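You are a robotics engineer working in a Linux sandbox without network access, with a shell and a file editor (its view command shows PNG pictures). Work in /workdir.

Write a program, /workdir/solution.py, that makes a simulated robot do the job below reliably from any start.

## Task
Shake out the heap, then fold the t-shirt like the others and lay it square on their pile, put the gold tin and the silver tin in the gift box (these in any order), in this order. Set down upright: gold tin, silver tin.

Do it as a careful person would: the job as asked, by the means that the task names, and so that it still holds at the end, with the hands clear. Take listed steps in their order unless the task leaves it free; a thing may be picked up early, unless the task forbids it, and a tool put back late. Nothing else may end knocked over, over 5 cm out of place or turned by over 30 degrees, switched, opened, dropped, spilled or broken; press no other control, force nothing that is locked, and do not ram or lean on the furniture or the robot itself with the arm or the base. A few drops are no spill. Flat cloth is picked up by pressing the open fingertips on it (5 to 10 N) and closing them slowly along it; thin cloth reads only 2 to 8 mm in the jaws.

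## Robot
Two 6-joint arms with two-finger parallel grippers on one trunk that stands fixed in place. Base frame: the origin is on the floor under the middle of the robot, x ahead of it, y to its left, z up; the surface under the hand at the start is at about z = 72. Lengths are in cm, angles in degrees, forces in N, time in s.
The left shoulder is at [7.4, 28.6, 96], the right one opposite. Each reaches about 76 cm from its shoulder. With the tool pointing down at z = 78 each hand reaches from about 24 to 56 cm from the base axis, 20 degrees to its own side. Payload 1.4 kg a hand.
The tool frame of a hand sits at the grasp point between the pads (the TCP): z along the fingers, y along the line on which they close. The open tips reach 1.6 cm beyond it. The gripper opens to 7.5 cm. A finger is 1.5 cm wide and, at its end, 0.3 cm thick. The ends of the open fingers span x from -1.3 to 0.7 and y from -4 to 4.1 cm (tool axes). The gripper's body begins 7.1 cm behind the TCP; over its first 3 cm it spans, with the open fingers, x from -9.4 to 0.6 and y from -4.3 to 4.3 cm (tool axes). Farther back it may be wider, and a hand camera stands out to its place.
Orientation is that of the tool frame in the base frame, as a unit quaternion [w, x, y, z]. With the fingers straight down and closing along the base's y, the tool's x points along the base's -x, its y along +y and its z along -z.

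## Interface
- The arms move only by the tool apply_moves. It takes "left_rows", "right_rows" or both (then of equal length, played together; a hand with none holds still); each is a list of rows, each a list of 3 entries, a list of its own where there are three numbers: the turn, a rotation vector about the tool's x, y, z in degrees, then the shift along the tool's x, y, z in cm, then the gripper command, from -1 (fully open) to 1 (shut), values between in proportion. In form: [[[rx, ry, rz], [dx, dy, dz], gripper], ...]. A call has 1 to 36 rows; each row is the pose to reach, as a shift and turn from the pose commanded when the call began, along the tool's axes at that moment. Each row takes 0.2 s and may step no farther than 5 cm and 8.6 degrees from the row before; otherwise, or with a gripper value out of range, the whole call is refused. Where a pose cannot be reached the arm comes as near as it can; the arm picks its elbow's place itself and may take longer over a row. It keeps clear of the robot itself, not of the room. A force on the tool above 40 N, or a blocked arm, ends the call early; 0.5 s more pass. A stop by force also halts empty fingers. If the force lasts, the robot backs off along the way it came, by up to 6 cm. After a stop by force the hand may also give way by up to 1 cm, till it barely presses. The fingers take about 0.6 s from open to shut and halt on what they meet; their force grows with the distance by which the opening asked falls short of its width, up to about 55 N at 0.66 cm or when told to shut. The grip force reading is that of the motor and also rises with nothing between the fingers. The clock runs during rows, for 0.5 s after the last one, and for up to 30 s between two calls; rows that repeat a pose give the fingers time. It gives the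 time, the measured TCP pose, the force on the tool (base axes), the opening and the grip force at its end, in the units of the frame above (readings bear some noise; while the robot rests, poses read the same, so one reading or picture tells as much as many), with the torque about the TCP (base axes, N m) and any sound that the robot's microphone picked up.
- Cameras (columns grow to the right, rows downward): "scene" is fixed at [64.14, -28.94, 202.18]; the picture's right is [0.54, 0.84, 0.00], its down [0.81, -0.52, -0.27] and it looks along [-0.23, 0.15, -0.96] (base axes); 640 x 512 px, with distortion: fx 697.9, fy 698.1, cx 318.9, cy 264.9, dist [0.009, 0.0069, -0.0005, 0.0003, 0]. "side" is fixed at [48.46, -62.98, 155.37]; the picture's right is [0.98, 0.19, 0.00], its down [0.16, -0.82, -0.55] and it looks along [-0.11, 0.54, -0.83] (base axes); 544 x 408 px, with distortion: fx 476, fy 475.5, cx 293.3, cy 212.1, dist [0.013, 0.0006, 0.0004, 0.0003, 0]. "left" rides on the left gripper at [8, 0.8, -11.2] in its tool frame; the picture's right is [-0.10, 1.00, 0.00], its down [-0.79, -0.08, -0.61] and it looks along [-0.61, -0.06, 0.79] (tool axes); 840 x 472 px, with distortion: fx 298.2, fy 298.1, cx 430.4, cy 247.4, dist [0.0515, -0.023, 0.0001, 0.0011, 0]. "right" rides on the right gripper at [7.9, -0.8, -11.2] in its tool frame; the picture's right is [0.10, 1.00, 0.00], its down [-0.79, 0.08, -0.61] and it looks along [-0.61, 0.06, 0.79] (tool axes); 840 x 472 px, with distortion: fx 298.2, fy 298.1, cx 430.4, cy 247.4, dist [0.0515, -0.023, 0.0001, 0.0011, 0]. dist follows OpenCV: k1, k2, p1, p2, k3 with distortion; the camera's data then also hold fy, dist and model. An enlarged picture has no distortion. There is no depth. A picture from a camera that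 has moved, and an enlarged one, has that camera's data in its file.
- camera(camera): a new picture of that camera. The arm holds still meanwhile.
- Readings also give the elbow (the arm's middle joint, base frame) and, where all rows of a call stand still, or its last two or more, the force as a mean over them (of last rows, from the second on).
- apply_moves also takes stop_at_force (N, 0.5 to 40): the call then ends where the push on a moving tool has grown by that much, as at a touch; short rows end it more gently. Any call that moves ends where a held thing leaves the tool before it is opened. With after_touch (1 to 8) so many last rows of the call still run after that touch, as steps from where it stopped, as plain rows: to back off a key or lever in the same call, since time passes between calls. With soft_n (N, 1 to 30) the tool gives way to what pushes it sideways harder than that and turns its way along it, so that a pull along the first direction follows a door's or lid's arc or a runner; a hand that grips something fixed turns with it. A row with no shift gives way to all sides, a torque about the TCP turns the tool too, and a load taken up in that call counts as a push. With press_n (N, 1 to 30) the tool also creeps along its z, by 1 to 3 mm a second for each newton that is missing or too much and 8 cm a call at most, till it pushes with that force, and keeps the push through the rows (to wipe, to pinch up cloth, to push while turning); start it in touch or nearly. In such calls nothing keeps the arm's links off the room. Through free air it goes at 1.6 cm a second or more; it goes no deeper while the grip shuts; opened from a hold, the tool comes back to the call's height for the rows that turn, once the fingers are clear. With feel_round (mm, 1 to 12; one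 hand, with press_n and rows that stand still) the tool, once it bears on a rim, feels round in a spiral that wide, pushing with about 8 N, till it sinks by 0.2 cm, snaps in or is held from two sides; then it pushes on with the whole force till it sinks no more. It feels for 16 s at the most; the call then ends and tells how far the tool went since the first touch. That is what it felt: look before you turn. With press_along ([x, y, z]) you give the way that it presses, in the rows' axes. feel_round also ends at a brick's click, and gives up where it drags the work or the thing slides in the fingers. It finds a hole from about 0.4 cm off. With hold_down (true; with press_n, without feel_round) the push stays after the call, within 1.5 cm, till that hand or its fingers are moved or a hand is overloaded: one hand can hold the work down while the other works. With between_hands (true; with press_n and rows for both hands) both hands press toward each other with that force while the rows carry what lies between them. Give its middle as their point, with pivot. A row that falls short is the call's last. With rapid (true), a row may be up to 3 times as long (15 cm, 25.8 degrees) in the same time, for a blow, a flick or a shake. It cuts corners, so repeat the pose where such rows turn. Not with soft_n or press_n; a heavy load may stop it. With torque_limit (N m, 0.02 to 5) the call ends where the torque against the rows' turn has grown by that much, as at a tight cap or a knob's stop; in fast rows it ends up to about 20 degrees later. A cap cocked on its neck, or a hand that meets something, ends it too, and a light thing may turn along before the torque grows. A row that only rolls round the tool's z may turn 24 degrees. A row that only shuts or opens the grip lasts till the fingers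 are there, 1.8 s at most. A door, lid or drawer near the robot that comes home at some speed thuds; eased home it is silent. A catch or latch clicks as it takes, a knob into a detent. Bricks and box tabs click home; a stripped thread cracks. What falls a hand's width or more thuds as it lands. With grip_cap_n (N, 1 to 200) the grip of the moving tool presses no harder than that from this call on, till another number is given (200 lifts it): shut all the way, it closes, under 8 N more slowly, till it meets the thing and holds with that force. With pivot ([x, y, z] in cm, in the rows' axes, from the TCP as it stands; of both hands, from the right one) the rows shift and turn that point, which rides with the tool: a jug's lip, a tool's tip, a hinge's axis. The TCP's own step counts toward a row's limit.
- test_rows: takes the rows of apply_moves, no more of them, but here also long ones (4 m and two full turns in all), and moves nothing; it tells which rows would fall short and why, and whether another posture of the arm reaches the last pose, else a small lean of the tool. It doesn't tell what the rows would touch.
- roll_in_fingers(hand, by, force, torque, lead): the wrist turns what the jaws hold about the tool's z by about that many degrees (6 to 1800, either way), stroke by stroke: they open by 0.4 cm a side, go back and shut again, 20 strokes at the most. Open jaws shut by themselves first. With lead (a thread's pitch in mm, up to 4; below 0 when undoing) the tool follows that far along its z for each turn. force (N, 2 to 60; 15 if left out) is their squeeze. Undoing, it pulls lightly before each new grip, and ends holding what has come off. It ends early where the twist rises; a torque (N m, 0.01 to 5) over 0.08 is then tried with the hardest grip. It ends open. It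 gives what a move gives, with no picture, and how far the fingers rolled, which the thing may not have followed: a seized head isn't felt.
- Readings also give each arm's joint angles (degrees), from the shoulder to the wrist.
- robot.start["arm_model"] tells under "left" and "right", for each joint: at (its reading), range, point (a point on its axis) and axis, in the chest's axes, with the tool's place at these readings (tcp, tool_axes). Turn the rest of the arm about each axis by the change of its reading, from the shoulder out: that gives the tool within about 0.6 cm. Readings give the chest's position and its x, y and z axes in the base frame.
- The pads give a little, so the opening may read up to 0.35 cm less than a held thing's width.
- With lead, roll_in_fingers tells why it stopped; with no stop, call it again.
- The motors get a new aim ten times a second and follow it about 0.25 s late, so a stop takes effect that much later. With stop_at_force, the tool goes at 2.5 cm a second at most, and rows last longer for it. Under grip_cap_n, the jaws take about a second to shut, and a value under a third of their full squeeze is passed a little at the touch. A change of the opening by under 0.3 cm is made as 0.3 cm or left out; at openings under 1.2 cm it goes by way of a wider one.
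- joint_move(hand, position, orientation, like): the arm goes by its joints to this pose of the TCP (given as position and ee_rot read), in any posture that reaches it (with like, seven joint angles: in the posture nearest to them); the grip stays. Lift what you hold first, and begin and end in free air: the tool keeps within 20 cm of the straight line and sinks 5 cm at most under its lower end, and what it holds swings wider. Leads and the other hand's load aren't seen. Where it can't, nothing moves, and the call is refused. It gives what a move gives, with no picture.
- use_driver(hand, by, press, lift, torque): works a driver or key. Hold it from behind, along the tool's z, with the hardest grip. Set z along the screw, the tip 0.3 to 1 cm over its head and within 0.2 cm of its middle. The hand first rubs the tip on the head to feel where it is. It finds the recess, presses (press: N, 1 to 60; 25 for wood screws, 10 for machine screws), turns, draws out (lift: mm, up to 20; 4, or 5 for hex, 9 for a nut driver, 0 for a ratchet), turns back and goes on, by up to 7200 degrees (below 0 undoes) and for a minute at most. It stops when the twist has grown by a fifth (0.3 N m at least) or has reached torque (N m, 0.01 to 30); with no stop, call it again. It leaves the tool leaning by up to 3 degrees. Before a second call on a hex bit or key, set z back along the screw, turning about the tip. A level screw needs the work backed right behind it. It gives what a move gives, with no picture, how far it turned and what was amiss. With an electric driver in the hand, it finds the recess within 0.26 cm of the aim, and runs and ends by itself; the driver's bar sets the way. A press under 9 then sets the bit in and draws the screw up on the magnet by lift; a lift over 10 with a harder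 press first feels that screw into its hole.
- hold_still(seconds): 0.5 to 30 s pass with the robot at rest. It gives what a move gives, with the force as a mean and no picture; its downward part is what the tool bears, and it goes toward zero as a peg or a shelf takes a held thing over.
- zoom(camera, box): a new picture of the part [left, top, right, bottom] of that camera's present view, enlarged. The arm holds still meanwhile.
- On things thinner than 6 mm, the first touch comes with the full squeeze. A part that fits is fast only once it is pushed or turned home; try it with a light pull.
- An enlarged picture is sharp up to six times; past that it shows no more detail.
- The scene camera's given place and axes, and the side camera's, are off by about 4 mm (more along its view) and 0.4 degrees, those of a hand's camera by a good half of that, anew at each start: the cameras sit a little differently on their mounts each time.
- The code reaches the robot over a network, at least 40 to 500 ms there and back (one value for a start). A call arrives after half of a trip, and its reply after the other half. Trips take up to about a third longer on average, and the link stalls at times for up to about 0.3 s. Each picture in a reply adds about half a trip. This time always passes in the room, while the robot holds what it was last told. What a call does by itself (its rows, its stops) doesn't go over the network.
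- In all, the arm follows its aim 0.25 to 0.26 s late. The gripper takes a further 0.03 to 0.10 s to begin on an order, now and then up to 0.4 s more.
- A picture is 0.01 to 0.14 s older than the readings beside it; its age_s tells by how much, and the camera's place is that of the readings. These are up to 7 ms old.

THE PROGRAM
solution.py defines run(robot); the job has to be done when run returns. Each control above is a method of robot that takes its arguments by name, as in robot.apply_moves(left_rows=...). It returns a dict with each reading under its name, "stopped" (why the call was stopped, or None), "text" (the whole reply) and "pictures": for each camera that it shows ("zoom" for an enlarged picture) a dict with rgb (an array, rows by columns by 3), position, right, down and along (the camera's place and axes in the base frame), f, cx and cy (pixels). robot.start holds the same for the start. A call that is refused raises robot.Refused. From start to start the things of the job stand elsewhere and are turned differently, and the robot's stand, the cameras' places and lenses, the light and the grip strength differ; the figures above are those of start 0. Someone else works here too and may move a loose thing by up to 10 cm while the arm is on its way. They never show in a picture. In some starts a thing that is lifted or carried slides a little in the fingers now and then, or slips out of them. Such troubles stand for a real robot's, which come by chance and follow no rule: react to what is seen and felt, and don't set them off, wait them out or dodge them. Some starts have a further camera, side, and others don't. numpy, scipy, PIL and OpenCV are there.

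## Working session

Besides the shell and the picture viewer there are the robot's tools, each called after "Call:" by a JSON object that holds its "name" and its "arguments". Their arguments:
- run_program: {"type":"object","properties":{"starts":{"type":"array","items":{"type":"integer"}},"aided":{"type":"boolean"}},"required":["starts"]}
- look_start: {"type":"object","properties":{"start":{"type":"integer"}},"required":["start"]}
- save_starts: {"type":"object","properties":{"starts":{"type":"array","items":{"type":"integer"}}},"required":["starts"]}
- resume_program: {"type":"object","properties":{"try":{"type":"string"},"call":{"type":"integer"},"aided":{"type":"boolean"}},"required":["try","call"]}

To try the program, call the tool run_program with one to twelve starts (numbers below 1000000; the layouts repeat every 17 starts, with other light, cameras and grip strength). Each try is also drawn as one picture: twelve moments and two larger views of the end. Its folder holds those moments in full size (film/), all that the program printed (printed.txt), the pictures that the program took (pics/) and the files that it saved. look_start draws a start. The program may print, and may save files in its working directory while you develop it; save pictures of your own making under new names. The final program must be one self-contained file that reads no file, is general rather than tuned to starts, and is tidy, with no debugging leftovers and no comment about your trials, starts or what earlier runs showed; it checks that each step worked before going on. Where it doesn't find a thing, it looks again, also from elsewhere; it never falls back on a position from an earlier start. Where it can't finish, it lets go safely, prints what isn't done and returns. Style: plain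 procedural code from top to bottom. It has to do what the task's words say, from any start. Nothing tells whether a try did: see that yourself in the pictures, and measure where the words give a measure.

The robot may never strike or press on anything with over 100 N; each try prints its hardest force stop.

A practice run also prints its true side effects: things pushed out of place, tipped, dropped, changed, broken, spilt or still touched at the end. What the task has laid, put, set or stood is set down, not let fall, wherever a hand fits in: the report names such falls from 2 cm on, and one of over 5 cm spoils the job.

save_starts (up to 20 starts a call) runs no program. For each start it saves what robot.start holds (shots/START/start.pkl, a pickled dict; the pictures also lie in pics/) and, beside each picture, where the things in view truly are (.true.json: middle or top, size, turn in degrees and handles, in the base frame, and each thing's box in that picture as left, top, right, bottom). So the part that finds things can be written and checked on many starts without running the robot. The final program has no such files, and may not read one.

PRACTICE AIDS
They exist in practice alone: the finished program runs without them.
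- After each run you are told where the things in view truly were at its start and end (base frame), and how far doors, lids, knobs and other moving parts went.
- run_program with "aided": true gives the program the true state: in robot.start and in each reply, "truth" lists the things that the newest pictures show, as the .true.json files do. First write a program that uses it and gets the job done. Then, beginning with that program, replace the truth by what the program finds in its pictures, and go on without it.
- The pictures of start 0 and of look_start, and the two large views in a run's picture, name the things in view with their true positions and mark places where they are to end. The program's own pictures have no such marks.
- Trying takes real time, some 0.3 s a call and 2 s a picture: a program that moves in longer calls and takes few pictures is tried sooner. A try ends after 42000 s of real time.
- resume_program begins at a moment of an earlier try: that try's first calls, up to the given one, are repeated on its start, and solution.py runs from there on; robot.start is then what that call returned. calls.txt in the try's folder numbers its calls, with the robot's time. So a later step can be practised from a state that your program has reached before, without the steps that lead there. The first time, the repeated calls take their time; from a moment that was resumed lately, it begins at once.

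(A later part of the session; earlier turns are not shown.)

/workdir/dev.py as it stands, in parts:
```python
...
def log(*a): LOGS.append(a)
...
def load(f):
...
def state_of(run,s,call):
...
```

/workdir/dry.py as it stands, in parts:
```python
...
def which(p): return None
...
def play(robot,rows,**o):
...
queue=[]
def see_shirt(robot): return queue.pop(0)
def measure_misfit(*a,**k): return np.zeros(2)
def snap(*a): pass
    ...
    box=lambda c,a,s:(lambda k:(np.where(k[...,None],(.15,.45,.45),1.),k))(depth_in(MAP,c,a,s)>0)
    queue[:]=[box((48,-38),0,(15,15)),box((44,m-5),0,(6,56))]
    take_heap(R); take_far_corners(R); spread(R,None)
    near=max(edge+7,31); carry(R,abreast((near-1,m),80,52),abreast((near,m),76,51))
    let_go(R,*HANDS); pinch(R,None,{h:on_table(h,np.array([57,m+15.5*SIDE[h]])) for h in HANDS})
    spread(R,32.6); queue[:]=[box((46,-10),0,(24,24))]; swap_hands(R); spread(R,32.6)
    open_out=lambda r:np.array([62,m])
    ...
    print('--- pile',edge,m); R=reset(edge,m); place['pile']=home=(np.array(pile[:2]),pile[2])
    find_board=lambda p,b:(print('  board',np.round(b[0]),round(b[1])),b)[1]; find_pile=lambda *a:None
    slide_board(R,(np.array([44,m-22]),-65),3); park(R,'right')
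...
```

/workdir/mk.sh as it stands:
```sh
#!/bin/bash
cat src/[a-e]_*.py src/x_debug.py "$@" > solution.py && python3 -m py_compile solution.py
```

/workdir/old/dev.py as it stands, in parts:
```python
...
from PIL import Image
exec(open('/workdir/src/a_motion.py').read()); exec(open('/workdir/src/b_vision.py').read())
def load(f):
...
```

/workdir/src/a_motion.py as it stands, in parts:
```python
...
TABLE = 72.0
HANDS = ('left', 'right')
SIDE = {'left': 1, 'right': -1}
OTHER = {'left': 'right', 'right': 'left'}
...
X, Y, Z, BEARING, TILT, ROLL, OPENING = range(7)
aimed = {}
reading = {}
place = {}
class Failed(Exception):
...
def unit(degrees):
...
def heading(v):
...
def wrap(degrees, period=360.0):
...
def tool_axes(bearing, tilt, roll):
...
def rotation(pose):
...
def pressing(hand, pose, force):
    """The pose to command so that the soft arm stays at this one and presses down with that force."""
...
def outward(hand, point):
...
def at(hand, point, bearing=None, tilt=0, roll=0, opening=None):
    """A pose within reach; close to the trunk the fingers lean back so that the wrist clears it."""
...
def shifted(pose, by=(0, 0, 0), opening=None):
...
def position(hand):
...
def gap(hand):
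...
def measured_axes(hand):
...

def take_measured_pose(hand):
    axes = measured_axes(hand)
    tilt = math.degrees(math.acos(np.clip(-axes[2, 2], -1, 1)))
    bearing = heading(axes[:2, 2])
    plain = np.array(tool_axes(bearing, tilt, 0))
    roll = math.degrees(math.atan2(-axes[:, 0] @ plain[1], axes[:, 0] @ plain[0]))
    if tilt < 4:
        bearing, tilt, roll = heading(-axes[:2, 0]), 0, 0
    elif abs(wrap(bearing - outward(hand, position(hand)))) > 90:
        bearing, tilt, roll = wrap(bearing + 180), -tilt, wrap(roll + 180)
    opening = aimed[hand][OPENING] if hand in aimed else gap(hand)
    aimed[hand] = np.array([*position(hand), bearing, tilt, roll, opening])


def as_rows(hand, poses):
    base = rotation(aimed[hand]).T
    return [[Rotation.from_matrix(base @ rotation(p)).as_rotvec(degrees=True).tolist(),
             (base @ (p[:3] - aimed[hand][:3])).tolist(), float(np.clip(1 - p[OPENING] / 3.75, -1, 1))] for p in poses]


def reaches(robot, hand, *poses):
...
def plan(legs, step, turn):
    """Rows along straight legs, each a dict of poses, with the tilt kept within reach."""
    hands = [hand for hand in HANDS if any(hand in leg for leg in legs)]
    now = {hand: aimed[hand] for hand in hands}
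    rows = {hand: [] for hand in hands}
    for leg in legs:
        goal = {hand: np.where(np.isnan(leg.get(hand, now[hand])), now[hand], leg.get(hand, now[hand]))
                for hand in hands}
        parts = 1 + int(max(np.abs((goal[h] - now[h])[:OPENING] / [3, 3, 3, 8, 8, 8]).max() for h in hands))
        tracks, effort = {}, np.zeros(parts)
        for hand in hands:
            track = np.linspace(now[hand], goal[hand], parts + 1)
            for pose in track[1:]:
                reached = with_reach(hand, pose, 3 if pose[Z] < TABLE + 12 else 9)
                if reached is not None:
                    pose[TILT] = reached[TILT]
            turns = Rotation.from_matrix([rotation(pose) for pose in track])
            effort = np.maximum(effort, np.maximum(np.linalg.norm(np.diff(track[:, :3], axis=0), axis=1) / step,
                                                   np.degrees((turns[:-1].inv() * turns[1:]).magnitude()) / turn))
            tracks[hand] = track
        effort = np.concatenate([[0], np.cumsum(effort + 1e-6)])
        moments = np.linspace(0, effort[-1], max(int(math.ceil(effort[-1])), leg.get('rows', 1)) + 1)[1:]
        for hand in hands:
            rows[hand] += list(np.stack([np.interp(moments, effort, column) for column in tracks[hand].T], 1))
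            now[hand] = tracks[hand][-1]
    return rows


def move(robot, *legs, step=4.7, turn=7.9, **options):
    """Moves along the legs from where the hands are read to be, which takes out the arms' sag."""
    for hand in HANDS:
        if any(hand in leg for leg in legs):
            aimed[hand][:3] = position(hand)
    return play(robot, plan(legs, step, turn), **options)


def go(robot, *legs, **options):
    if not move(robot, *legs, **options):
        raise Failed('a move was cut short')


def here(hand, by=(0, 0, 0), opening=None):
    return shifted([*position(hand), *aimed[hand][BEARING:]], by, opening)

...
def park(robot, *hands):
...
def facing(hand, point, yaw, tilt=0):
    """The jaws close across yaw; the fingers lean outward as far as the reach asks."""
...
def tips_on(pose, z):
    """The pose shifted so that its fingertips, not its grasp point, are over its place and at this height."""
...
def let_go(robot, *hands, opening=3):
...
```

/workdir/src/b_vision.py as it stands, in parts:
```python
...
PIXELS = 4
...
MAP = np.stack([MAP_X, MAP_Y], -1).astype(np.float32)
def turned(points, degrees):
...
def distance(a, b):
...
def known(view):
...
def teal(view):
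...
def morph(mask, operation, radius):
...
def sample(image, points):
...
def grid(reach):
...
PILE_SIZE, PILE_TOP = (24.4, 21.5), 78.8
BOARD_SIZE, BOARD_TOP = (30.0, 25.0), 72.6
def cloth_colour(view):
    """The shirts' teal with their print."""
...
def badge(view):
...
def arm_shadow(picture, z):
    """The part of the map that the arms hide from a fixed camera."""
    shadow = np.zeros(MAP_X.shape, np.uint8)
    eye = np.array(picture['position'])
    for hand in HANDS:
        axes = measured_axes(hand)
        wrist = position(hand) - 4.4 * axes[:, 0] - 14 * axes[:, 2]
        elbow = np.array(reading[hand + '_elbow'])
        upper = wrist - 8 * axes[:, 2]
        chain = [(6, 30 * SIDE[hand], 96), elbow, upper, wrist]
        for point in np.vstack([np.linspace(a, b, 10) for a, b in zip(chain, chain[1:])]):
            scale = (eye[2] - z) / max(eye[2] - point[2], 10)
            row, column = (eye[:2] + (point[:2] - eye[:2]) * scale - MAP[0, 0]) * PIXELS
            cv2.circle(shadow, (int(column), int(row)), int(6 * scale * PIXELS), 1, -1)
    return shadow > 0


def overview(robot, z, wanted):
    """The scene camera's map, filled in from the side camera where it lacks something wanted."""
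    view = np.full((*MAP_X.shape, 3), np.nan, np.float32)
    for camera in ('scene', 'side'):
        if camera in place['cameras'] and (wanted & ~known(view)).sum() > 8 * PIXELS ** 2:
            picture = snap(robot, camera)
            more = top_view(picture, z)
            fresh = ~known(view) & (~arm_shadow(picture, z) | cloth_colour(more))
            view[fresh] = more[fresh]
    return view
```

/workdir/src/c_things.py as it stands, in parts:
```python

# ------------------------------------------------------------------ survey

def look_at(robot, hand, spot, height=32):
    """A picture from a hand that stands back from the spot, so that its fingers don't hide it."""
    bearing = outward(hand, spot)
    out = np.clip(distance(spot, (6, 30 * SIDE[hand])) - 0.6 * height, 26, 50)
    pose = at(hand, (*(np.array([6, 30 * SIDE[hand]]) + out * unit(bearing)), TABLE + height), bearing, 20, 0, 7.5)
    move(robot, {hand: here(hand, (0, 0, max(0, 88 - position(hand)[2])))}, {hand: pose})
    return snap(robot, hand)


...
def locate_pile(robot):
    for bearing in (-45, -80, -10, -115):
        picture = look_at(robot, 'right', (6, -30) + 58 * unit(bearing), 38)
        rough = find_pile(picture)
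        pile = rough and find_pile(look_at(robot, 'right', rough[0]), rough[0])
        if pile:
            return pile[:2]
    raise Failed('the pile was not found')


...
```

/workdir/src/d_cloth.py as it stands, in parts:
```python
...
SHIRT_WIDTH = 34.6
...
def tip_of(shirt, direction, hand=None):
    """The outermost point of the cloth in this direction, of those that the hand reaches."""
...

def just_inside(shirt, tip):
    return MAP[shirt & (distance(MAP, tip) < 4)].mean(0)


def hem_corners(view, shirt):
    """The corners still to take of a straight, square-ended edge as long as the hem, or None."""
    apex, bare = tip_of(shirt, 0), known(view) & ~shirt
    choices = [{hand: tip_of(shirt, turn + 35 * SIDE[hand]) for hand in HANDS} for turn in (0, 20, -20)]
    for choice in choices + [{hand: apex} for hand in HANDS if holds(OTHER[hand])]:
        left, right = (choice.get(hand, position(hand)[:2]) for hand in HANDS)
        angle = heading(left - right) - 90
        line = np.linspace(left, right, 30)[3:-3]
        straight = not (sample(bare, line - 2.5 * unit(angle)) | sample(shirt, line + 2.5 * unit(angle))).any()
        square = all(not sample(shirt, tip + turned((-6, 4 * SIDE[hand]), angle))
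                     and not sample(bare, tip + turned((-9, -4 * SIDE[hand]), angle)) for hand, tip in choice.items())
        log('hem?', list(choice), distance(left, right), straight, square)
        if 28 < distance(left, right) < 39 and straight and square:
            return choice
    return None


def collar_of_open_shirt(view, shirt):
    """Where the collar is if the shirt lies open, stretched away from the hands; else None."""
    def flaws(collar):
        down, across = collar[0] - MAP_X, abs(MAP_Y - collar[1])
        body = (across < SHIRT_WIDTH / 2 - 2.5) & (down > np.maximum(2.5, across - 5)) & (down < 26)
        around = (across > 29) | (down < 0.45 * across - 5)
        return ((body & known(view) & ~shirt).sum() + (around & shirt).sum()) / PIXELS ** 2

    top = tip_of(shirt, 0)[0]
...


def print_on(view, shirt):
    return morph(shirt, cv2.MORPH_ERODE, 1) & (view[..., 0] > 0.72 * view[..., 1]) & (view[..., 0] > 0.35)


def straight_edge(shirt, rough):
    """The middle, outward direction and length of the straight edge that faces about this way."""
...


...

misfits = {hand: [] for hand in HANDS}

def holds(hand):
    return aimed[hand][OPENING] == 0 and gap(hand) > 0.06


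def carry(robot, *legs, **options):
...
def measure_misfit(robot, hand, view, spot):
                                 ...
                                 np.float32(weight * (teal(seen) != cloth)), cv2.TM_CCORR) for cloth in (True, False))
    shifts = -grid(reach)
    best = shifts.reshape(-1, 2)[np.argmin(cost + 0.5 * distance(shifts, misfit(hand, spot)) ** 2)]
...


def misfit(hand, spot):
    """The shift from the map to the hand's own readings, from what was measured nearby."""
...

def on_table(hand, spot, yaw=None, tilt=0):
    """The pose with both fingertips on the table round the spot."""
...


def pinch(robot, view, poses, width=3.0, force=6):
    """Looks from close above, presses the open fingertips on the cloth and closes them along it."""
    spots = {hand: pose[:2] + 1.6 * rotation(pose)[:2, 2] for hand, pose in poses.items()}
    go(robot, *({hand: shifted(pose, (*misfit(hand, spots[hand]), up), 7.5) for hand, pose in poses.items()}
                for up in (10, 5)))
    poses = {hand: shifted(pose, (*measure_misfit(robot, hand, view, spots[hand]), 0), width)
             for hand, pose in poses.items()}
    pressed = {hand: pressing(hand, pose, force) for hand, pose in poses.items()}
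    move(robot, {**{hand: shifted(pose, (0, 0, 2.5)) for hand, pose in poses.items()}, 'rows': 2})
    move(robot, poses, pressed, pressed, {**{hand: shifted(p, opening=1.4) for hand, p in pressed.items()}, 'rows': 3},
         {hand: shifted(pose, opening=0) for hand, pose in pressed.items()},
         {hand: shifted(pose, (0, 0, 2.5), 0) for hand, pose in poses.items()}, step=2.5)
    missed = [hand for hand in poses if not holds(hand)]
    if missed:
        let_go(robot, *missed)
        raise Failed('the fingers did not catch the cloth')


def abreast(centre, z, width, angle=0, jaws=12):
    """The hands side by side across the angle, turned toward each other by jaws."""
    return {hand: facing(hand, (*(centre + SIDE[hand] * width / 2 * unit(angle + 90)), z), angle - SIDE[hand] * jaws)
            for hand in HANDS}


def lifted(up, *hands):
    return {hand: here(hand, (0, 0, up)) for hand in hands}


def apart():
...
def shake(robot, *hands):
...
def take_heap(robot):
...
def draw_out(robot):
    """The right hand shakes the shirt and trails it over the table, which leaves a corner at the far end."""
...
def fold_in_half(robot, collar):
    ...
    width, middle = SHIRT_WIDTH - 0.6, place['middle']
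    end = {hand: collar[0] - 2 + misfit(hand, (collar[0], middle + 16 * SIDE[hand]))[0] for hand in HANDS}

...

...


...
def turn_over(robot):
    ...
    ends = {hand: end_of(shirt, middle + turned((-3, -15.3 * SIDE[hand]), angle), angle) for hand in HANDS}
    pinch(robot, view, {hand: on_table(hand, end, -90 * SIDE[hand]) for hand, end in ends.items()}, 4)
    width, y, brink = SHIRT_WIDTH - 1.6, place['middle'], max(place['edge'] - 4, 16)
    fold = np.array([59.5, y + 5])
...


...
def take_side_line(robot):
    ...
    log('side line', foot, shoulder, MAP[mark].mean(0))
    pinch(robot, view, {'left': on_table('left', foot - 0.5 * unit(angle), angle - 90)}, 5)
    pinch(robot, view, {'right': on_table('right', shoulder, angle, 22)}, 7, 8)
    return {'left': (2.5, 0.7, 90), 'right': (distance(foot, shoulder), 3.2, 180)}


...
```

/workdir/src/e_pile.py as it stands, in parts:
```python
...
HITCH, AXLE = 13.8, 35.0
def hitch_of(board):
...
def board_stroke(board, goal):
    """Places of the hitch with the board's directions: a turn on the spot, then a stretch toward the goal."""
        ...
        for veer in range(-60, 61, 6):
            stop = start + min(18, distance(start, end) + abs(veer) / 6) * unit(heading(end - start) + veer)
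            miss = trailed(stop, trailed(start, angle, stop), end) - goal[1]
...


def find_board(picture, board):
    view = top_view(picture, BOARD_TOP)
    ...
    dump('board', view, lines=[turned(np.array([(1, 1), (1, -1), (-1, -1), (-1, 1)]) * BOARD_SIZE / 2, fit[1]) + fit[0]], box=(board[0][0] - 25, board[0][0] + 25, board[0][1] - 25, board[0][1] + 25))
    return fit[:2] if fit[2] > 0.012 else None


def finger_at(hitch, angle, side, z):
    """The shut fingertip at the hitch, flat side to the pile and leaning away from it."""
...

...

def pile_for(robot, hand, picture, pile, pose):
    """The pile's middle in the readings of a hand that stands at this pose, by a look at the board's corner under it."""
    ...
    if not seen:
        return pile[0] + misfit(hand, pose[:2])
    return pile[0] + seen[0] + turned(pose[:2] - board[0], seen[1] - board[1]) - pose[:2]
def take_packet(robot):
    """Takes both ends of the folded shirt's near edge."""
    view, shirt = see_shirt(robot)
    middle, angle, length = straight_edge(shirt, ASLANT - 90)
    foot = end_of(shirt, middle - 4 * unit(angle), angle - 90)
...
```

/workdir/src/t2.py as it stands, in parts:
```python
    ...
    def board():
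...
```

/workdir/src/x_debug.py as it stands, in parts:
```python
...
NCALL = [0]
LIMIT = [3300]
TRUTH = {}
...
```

View /workdir/tmp/m.png

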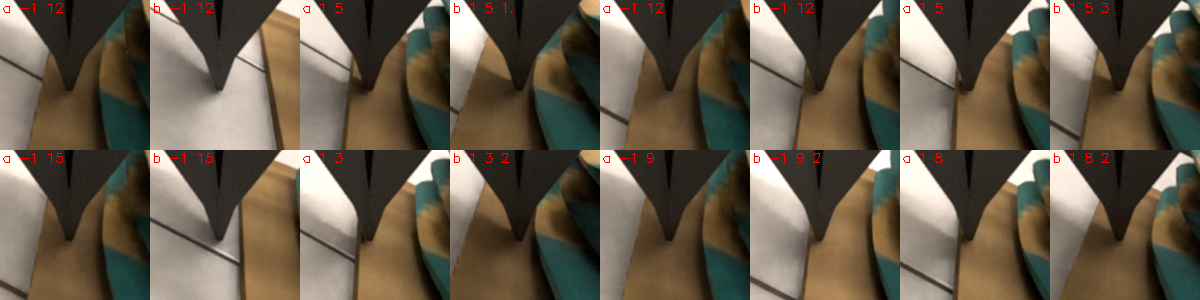

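```bash
cd /workdir
python3 - <<'EOF'
def sub(path, *pairs):
    s=open(path).read()
    for a,b in pairs:
        if isinstance(a,tuple):
            i=s.index(a[0]); j=s.index(a[1],i) if a[1] else len(s); s=s[:i]+b+s[j:]
        else:
            assert s.count(a)==1,(path,a,s.count(a)); s=s.replace(a,b)
    open(path,'w').write(s)
import inspect
open('ed.py','w').write('''def sub(path, *pairs):
    s=open(path).read()
    for a,b in pairs:
        if isinstance(a,tuple):
            i=s.index(a[0]); j=s.index(a[1],i) if a[1] else len(s); s=s[:i]+b+s[j:]
        else:
            assert s.count(a)==1,(path,a,s.count(a)); s=s.replace(a,b)
    open(path,'w').write(s)
''')
sub('src/a_motion.py',
(('def take_measured_pose','def as_rows'),'''def take_measured_pose(hand):
    axes, ahead = measured_axes(hand), outward(hand, position(hand))
    bearing = ahead + wrap(heading(axes[:2, 2]) - ahead, 180)
    tilt = math.degrees(math.atan2(axes[:2, 2] @ unit(bearing), -axes[2, 2]))
    plain = np.array(tool_axes(bearing, tilt, 0))
    roll = math.degrees(math.atan2(-axes[:, 0] @ plain[1], axes[:, 0] @ plain[0]))
    opening = aimed[hand][OPENING] if hand in aimed else gap(hand)
    aimed[hand] = np.array([*position(hand), bearing, tilt, wrap(bearing + roll - ahead) + ahead - bearing, opening])


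'''),
("3 if pose[Z] < TABLE + 12 else 9)","np.interp(pose[Z] - TABLE, (6, 10), (3, 9)))"),
(('def move(','def go('),'''def move(robot, *legs, step=4.7, turn=7.9, **options):
    """Moves along the legs from where the hands are read to be, which takes out the arms' sag."""
    hands = [hand for hand in HANDS if any(hand in leg for leg in legs)]
    for hand in hands:
        askew = Rotation.from_matrix(measured_axes(hand).T @ rotation(aimed[hand])).magnitude()
        if askew > math.radians(4.5) and np.linalg.norm(reading[hand + '_ft_force']) < 3:
            take_measured_pose(hand)
        aimed[hand][:3] = position(hand)
    done = play(robot, plan(legs, step, turn), **options)
    if 'other arm' in reading['text']:
        play(robot, plan([{hand: here(hand, (0, 4 * SIDE[hand], 0)) for hand in hands}], step, turn))
    return done


'''))
sub('src/b_vision.py',
("""        upper = wrist - 8 * axes[:, 2]
        chain = [(6, 30 * SIDE[hand], 96), elbow, upper, wrist]
""","""        chain = [(6, 30 * SIDE[hand], 96), elbow, wrist - 8 * axes[:, 2], wrist, wrist + axes @ (12, 0, 2)]
"""),
("(~arm_shadow(picture, z) | cloth_colour(more))","(~arm_shadow(picture, z) | cloth_colour(more) | badge(more))"))
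sub('src/c_things.py',
("spot, height=32)","spot, height=29)"),
("(6, -30) + 58 * unit(bearing), 38)","(6, -30) + 52 * unit(bearing))"),
("(-45, -80, -10, -115)","(-45, -15, -80, -115)"))
sub('src/d_cloth.py',
(('def just_inside','def collar_of_open_shirt'),'''def hem_corners(view, shirt):
    """The corners of a straight, square-ended far edge as long as the hem, or None."""
    bare = known(view) & ~shirt
    for turn in (0, 20, -20):
        corners = {hand: tip_of(shirt, turn + 35 * SIDE[hand]) for hand in HANDS}
        left, right = corners.values()
        angle = heading(left - right) - 90
        line = np.linspace(left, right, 30)[3:-3]
        straight = not (sample(bare, line - 2.5 * unit(angle)) | sample(shirt, line + 3.5 * unit(angle))).any()
        square = all(not sample(shirt, tip + turned((-8, 4 * SIDE[hand]), angle))
                     and not sample(bare, tip + turned((-9, -4 * SIDE[hand]), angle)) for hand, tip in corners.items())
        log('hem?', distance(left, right), straight, square)
        if 27 < distance(left, right) < 39 and abs(angle) < 30 and straight and square:
            return corners
    return None


'''),
(('def print_on','def straight_edge'),'''def chest_is_up(view, shirt):
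    warm = (view[..., 0] > 1.15 * view[..., 2]) & (view[..., 0] > 0.35)
    return (warm & morph(shirt, cv2.MORPH_ERODE, 1)).sum() > 3 * PIXELS ** 2


'''),
("misfits = {hand: [] for hand in HANDS}","misfit = {hand: np.zeros(2) for hand in HANDS}  # from the map to a hand's own readings, as last measured"),
("gap(hand) > 0.06","gap(hand) > 0.02"),
(("    shifts = -grid(reach)","def on_table"),'''    misfit[hand] = -grid(reach).reshape(-1, 2)[np.argmin(cost + 0.5 * distance(grid(reach), (0, 0)) ** 2)]
    log('misfit', hand, spot, misfit[hand], cost.min())
    if not teal(seen).any():
        raise Failed('the shirt is not where it was seen')
    return misfit[hand]


'''),
(('def pinch(','def abreast'),'''def pinch(robot, view, poses, width=3.0, force=6):
    """Looks from close above, presses the open fingertips on the cloth and closes them along it; False at a miss."""
    spots = {hand: pose[:2] + 1.6 * rotation(pose)[:2, 2] for hand, pose in poses.items()}
    go(robot, *({hand: shifted(pose, (0, 0, up), 7.5) for hand, pose in poses.items()} for up in (10, 5)))
    poses = {hand: shifted(pose, (*measure_misfit(robot, hand, view, spots[hand]), 0), width)
             for hand, pose in poses.items()}
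    pressed = {hand: pressing(hand, pose, force) for hand, pose in poses.items()}
    move(robot, {**{hand: shifted(pose, (0, 0, 2.5)) for hand, pose in poses.items()}, 'rows': 2})
    move(robot, poses, pressed, pressed, {**{hand: shifted(p, opening=1.4) for hand, p in pressed.items()}, 'rows': 3},
         {hand: shifted(pose, opening=0) for hand, pose in pressed.items()},
         {hand: shifted(pose, (0, 0, 2.5), 0) for hand, pose in poses.items()}, step=1.3)
    missed = [hand for hand in poses if not holds(hand) or gap(hand) > 1.3 + width / 4]
    if missed:
        let_go(robot, *missed)
    return not missed


def take_tip(robot, view, shirt, hand, tip, width=3.0, yaw=None):
    """Pinches the cloth just inside the tip, and farther in after a miss."""
    for reach in (4, 9, 14):
        spot = MAP[shirt & (distance(MAP, tip) < reach)].mean(0)
        if pinch(robot, view, {hand: on_table(hand, spot, yaw)}, width):
            return
    raise Failed('the fingers did not catch the cloth')


'''),
(("    view, shirt = see_shirt(robot)\n    return view, just_inside","# ---------------------------------------------------------------"),'''    return see_shirt(robot)


def lower(robot, width):
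    """Brings the hands down on the table, with the cloth between them slack."""
    near = max(place['edge'] + 7, 31)
    go(robot, abreast((near - 1, place['middle']), 80, width - 3), abreast((near, place['middle']), 76, width - 4))


def take_far_corners(robot):
    """Ends with two corners that lie far apart in the hands."""
    if all(map(holds, HANDS)):
        lower(robot, max(apart(), 32))
    elif holds('left'):
        x = max(42, place['edge'] + 13)
        go(robot, lifted(8, 'left'), {'left': at('left', (x, place['middle'], 125))},
           {'left': at('left', (x, place['middle'] + 18, TABLE + 4))})
    if holds('left'):
        let_go(robot, 'left')
    park(robot, *(hand for hand in HANDS if not holds(hand)))
    if not holds('right'):
        view, shirt = see_shirt(robot)
        take_tip(robot, view, shirt, 'right', tip_of(shirt, -70, 'right'), 4)
    for wanted in (52, 42, 0):
        view, shirt = draw_out(robot)
        tip = tip_of(shirt, 90)
        hand = 'left' if distance(tip, position('right')) > wanted + 2 else 'right'
        log('strip', distance(tip, position('right')), 'held', which(position('right')), 'tip', which(tip))
        if hand == 'right':
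            let_go(robot, 'right')
        take_tip(robot, view, shirt, hand, tip, 4)
        if hand == 'left':
            return


def pull_taut(robot):
    carry(robot, lifted(8, *HANDS), abreast((48, place['middle']), 123, max(apart() - 2, 36)))
    while reading['right_ft_force'][1] - reading['left_ft_force'][1] < 7 and apart() < 53:
        carry(robot, abreast((48, place['middle']), 123, apart() + 4.5))
    log('spread', apart(), reading['right_ft_force'][1] - reading['left_ft_force'][1])
    return apart() - 1


def spread(robot, width, far, drop):
    """Both hands shake the hanging shirt and lay it on the table from far away toward the robot."""
    shake(robot, *HANDS)
    carry(robot, abreast((far, place['middle']), TABLE + drop, width), {'rows': 2},
          abreast((far - 33, place['middle']), TABLE + drop - 31, width), step=4)
    view = see_shirt(robot)
    log('LAID', width, [which(position(hand)) for hand in HANDS])
    return view


def take_hem(robot):
    """The hands take turns at the farthest tip till they hold the sleeves, which lays the hem out straight."""
    hand = None
    for _ in range(4):
        width = pull_taut(robot)
        view, shirt = spread(robot, width, np.clip(place['edge'] + 35, 61, 67), 41)
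        corners, tip = hem_corners(view, shirt), tip_of(shirt, 0)
        lower(robot, width)
        hand = OTHER[hand] if hand else min(HANDS, key=lambda hand: distance(tip, position(hand)))
        if not corners and not reaches(robot, hand, on_table(hand, tip - (4, SIDE[hand]))):
            hand = OTHER[hand]
        for hand, tip in (corners or {hand: tip_of(shirt, 0, hand)}).items():
            log('take', hand, which(tip))
            let_go(robot, hand)
            take_tip(robot, view, shirt, hand, tip)
        if corners:
            return
    raise Failed('the hem was not found')


def swap_hands(robot):
    """Turns the shirt round: both corners are laid to the left and each is taken by the other hand."""
    near = np.array([max(place['edge'] + 5, 32), min(place['middle'] + 23, 10)])
    far = np.array([56, near[1] - 9])
    carry(robot, abreast((46, place['middle']), 121, 28),
          *({'left': at('left', (near[0], y, z), tilt=36), 'right': at('right', (far[0], y - 9, z))}
            for y, z in ((-15, 116), (near[1] - 19, 93), (near[1], 76))))
    let_go(robot, *HANDS)
    park(robot, *HANDS)
    for hand, spot, way, yaw in (('right', near, 113, 0), ('left', far, 45, None)):
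        view, shirt = see_shirt(robot)
        tip = tip_of(shirt & (distance(MAP, spot) < distance(MAP[shirt], spot).min() + 8), way)
        log('swap', which(tip))
        take_tip(robot, view, shirt, hand, tip, yaw=yaw)
        if hand == 'right':
            carry(robot, lifted(6, 'right'), {'right': facing('right', (near[0] + 1, far[1] - 21, 82), 0)})


def open_out(robot):
    """Ends with the shirt on its chest and the hem's corners in the hands; gives the collar's place."""
    take_far_corners(robot)
    take_hem(robot)
    for _ in range(3):
        carry(robot, lifted(8, *HANDS), abreast((48, place['middle']), 123, SHIRT_WIDTH - 2))
        view, shirt = spread(robot, SHIRT_WIDTH - 2, 61, 49)
        collar = collar_of_open_shirt(view, shirt)
        if chest_is_up(view, shirt):
            swap_hands(robot)
        elif collar is not None:
            return collar
    raise Failed('the shirt did not open out')


'''),
("collar[0] - 2 + misfit(hand, (collar[0], middle + 16 * SIDE[hand]))[0]","collar[0] - 2 + np.clip(misfit[hand][0], -1.5, 1.5)"),
("    pinch(robot, view, {hand: on_table(hand, end, -90 * SIDE[hand]) for hand, end in ends.items()}, 4)\n",
 "    if not pinch(robot, view, {hand: on_table(hand, end, -90 * SIDE[hand]) for hand, end in ends.items()}, 4):\n        raise Failed('the fingers did not catch the fold')\n"),
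("""    pinch(robot, view, {'left': on_table('left', foot - 0.5 * unit(angle), angle - 90)}, 5)
    pinch(robot, view, {'right': on_table('right', shoulder, angle, 22)}, 7, 8)
""","""    if not (pinch(robot, view, {'left': on_table('left', foot - 0.5 * unit(angle), angle - 90)}, 5)
            and pinch(robot, view, {'right': on_table('right', shoulder, angle, 22)}, 7, 8)):
        raise Failed('the fingers did not catch the side')
"""))
sub('src/e_pile.py',
("stop = start + min(18,","stop = start + min(13,"),
("def find_board(picture, board):","def find_board(picture, board, least=0.012):"),
("fit[2] > 0.012 else","fit[2] > least else"),
(('def finger_at','def pile_for'),'''def finger_at(hitch, angle, side, lean, z):
    """The shut fingertip at the hitch, flat side to the pile and leaning away from it."""
    aslant = np.clip(outward('right', hitch) - angle, -50, 50)
    return tips_on(at('right', (*hitch, z + 1.7), angle + aslant, lean / unit(aslant)[0], side - aslant, 0), z)


def drag_board(robot, board, stroke):
    """One brisk stroke, since the fingertip creeps on the board while it is under load."""
    hitch, inward = hitch_of(board), unit(board[1])
    side = min((-90, 90), key=lambda side: max(abs(a + side - outward('right', spot)) for spot, a in stroke))
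    way = unit(heading(stroke[-1][0] - stroke[0][0]))
    pushing = way @ inward
    lean = 20 + 3.5 * pushing

    def finger(depth, z):
        return finger_at(hitch + depth * inward, board[1], side, lean, z)

    def depth_seen():
        seen = find_board(snap(robot, 'right'), board, 0) or board
        return np.clip((hitch_of(seen) - hitch) @ unit(seen[1]), -2, 2)

    move(robot, {'right': finger(-1.7, PILE_TOP + 4), 'rows': 3})
    move(robot, {'right': finger(-0.7, BOARD_TOP + 2)}, step=2)
    depth = depth_seen() + 0.3 - 0.2 * pushing
    start = finger(depth, BOARD_TOP)
    move(robot, {'right': start}, {'right': pressing('right', start, 3)}, step=1)
    level = BOARD_TOP + position('right')[2] - start[Z]
    if level < BOARD_TOP + 2 and depth - depth_seen() > -0.9:
        stroke = stroke + [(stroke[-1][0] + (2.6 - pushing) * way, stroke[-1][1])]
        poses = [finger_at(spot + depth * inward, angle, side, lean, level) for spot, angle in stroke]
        force = 8 - 2.5 * way @ unit(start[BEARING])
        play(robot, plan([{'right': pressing('right', pose, force)} for pose in poses[1:]]
                         + [{'rows': 1}, {'right': shifted(poses[-2], (0, 0, 1)), 'rows': 2}], 3, 7))
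        place['pile'] = (stroke[-3][0] + HITCH * unit(stroke[-3][1]), stroke[-3][1])
    move(robot, {'right': here('right', (*-unit(place['pile'][1]), 4))}, lifted(13, 'right'), step=3)


def slide_board(robot, goal, leeway):
    for _ in range(16):
        hitch = hitch_of(place['pile'])
        spot = hitch - max(4, distance(hitch, (6, -30)) - 47) * unit(outward('right', hitch))
        go(robot, lifted(max(0, 88 - position('right')[2]), 'right'), {'right': at('right', (*spot, 88), opening=7.5)})
        seen = find_board(snap(robot, 'right'), place['pile'])
        place['pile'] = seen or locate_pile(robot)
        if seen and distance(hitch_of(seen), hitch) < 6:
            place.setdefault('pile home', seen)
            if distance(seen[0], goal[0]) < leeway and abs(seen[1] - goal[1]) < 4 * leeway:
                return
            drag_board(robot, seen, board_stroke(seen, goal))
    raise Failed('the board with the pile did not get to its place')


'''),
("pile[0] + misfit(hand, pose[:2])","pile[0] + misfit[hand]"))
sub('dry.py',
("take_heap(R); take_far_corners(R); spread(R,None)","take_heap(R); take_far_corners(R); queue[:]=[0]; spread(R,pull_taut(R),np.clip(edge+35,61,67),41)"),
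("spread(R,32.6); queue[:]=[box((46,-10),0,(24,24))]; swap_hands(R); spread(R,32.6)",
 "queue[:]=[0,box((46,m+7),-20,(27,24)),box((46,m+2),0,(24,24)),0]; up=lambda:carry(R,lifted(8,*HANDS),abreast((48,m),123,32.6)); up(); spread(R,32.6,61,49); swap_hands(R); up(); spread(R,32.6,61,49)"),
("find_board=lambda p,b:(print('  board',np.round(b[0]),round(b[1])),b)[1]","find_board=lambda p,b,l=1:(l and print('  board',np.round(b[0]),round(b[1])),b)[1]"))
EOF
python3 dry.py 2>&1 | cut -c1-150 | grep -v "CLEAR [34]" | paste -sd' ' | fold -w 230
cat > tmp/t.py <<'EOF'
exec(open('dev.py').read())
import re
for s in (1,3,5,6,9,11):
    n=0
    for l in open(f'runs/035_start{s}/log.txt'):
        if l[0].isdigit(): n=int(l.split()[0])
        if l.startswith('LAID'):
            v,m,t=state_of('035',s,n); h=''.join(re.findall(r"'(\w\w):",l)); c=hem_corners(v,m) is not None
            if h[0]==h[2]=='H': print(s,n,h,'chest',chest_is_up(v,m),end='; ')
            elif c!=(h[0]==h[2]=='S'): print(s,n,h,'HEM',c,end='; ')
EOF
python3 tmp/t.py
```

```text
--- 33.7 -17 t 172.60000000000002 --- 18.7 -10 Traceback (most recent call last):   File "/workdir/dry.py", line 54, in <module>     take_heap(R); take_far_corners(R); queue[:]=[0]; spread(R,pull_taut(R),np.clip(edge+35,61,67),41)
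                   ~~~~~~~~~~~~~~~~^^^   File "<string>", line 204, in take_far_corners   File "<string>", line 180, in draw_out   File "/workdir/dry.py", line 41, in see_shirt     def see_shirt(robot): return queue.pop(0)        
                          ~~~~~~~~~^^^ IndexError: pop from empty list
1 111 H0H1 chest True; 1 164 H0H1 chest True; 1 241 H0H1 chest True; 3 88 H1H0 chest False; 3 108 H0H1 chest True; 3 128 H1H0 chest False; 3 201 S2S3 HEM False; 5 107 H0H1 chest True; 6 80 H1H0 chest False; 6 96 H1S3 HEM True; 6 188 H1H0 chest False; 9 83 H0H1 chest True; 9 105 H1H0 chest False; 9 226 H1H0 chest False; 11 83 H0H1 chest True; 11 198 H1H0 chest False; 
```

```bash
cd /workdir && python3 - <<'EOF'
from ed import sub
sub('src/d_cloth.py',("and abs(angle) < 30 and straight","and abs(angle) < 30 and line[:, 0].mean() > 46 and straight"))
sub('dry.py',("box((44,m-5),0,(6,56))","box((44,m-3),0,(6,60))"))
EOF
python3 dry.py 2>&1 | cut -c1-150 | grep -v "CLEAR [34]" | paste -sd' ' | tr -s ' ' | fold -w 230; sed -i 's/LIMIT = \[3300\]/LIMIT = [3600]/' src/x_debug.py; ./mk.sh src/t1.py
```

```text
--- 33.7 -17 t 171.40000000000003 --- 18.7 -10 t 173.60000000000002 --- 28.5 -13 t 171.80000000000004 [('LAID', 32.6, [None, None]), ('HALF', array([ 38.04999924, -13.125 ]), 180.0, np.float64(34.75), [np.float64(21.125), np.float
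64(23.125), np.flo --- pile 33.7 -17 board [ 56. -74.] 13 board [ 50. -67.] -7 board [ 46. -58.] -26 board [ 45. -49.] -44 board [ 45. -40.] -58 board [ 45. -40.] -58 board [ 45. -40.] -58 board [ 45. -40.] -58 board [ 45. -40.] -
58 board [ 45. -40.] -58 board [ 45. -50.] -41 board [ 49. -59.] -25 board [ 52. -66.] -7 board [ 55. -73.] 11 t 172.80000000000013 --- pile 18.7 -10 board [ 39. -78.] -20 board [ 46. -72.] -43 board [ 49. -63.] -64 board [ 50. -5
2.] -75 board [ 47. -42.] -75 board [ 44. -34.] -72 board [ 44. -34.] -72 board [ 44. -34.] -72 board [ 44. -34.] -72 board [ 44. -34.] -72 board [ 44. -34.] -72 board [ 49. -44.] -80 board [ 49. -54.] -73 board [ 47. -63.] -59 bo
ard [ 44. -71.] -39 board [ 40. -76.] -21 t 195.8000000000001 --- pile 28.5 -17 board [ 46 -82] 0 board [ 49. -74.] -23 board [ 49. -65.] -43 board [ 48. -55.] -56 board [ 45. -45.] -64 board [ 44. -40.] -66 board [ 44. -40.] -66 
board [ 44. -40.] -66 board [ 44. -40.] -66 board [ 44. -40.] -66 board [ 44. -40.] -66 board [ 47. -50.] -62 board [ 49. -59.] -51 board [ 49. -68.] -33 board [ 48. -76.] -11 board [ 46. -81.] 1 t 198.2000000000001 --- pile 23 -1
0 board [ 46 -60] -21 board [ 46. -51.] -42 board [ 45. -41.] -57 board [ 44. -34.] -64 board [ 44. -34.] -64 board [ 44. -34.] -64 board [ 44. -34.] -64 board [ 44. -34.] -64 board [ 44. -34.] -64 board [ 46. -43.] -52 board [ 47
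. -52.] -37 board [ 46. -58.] -21 t 143.60000000000002
```

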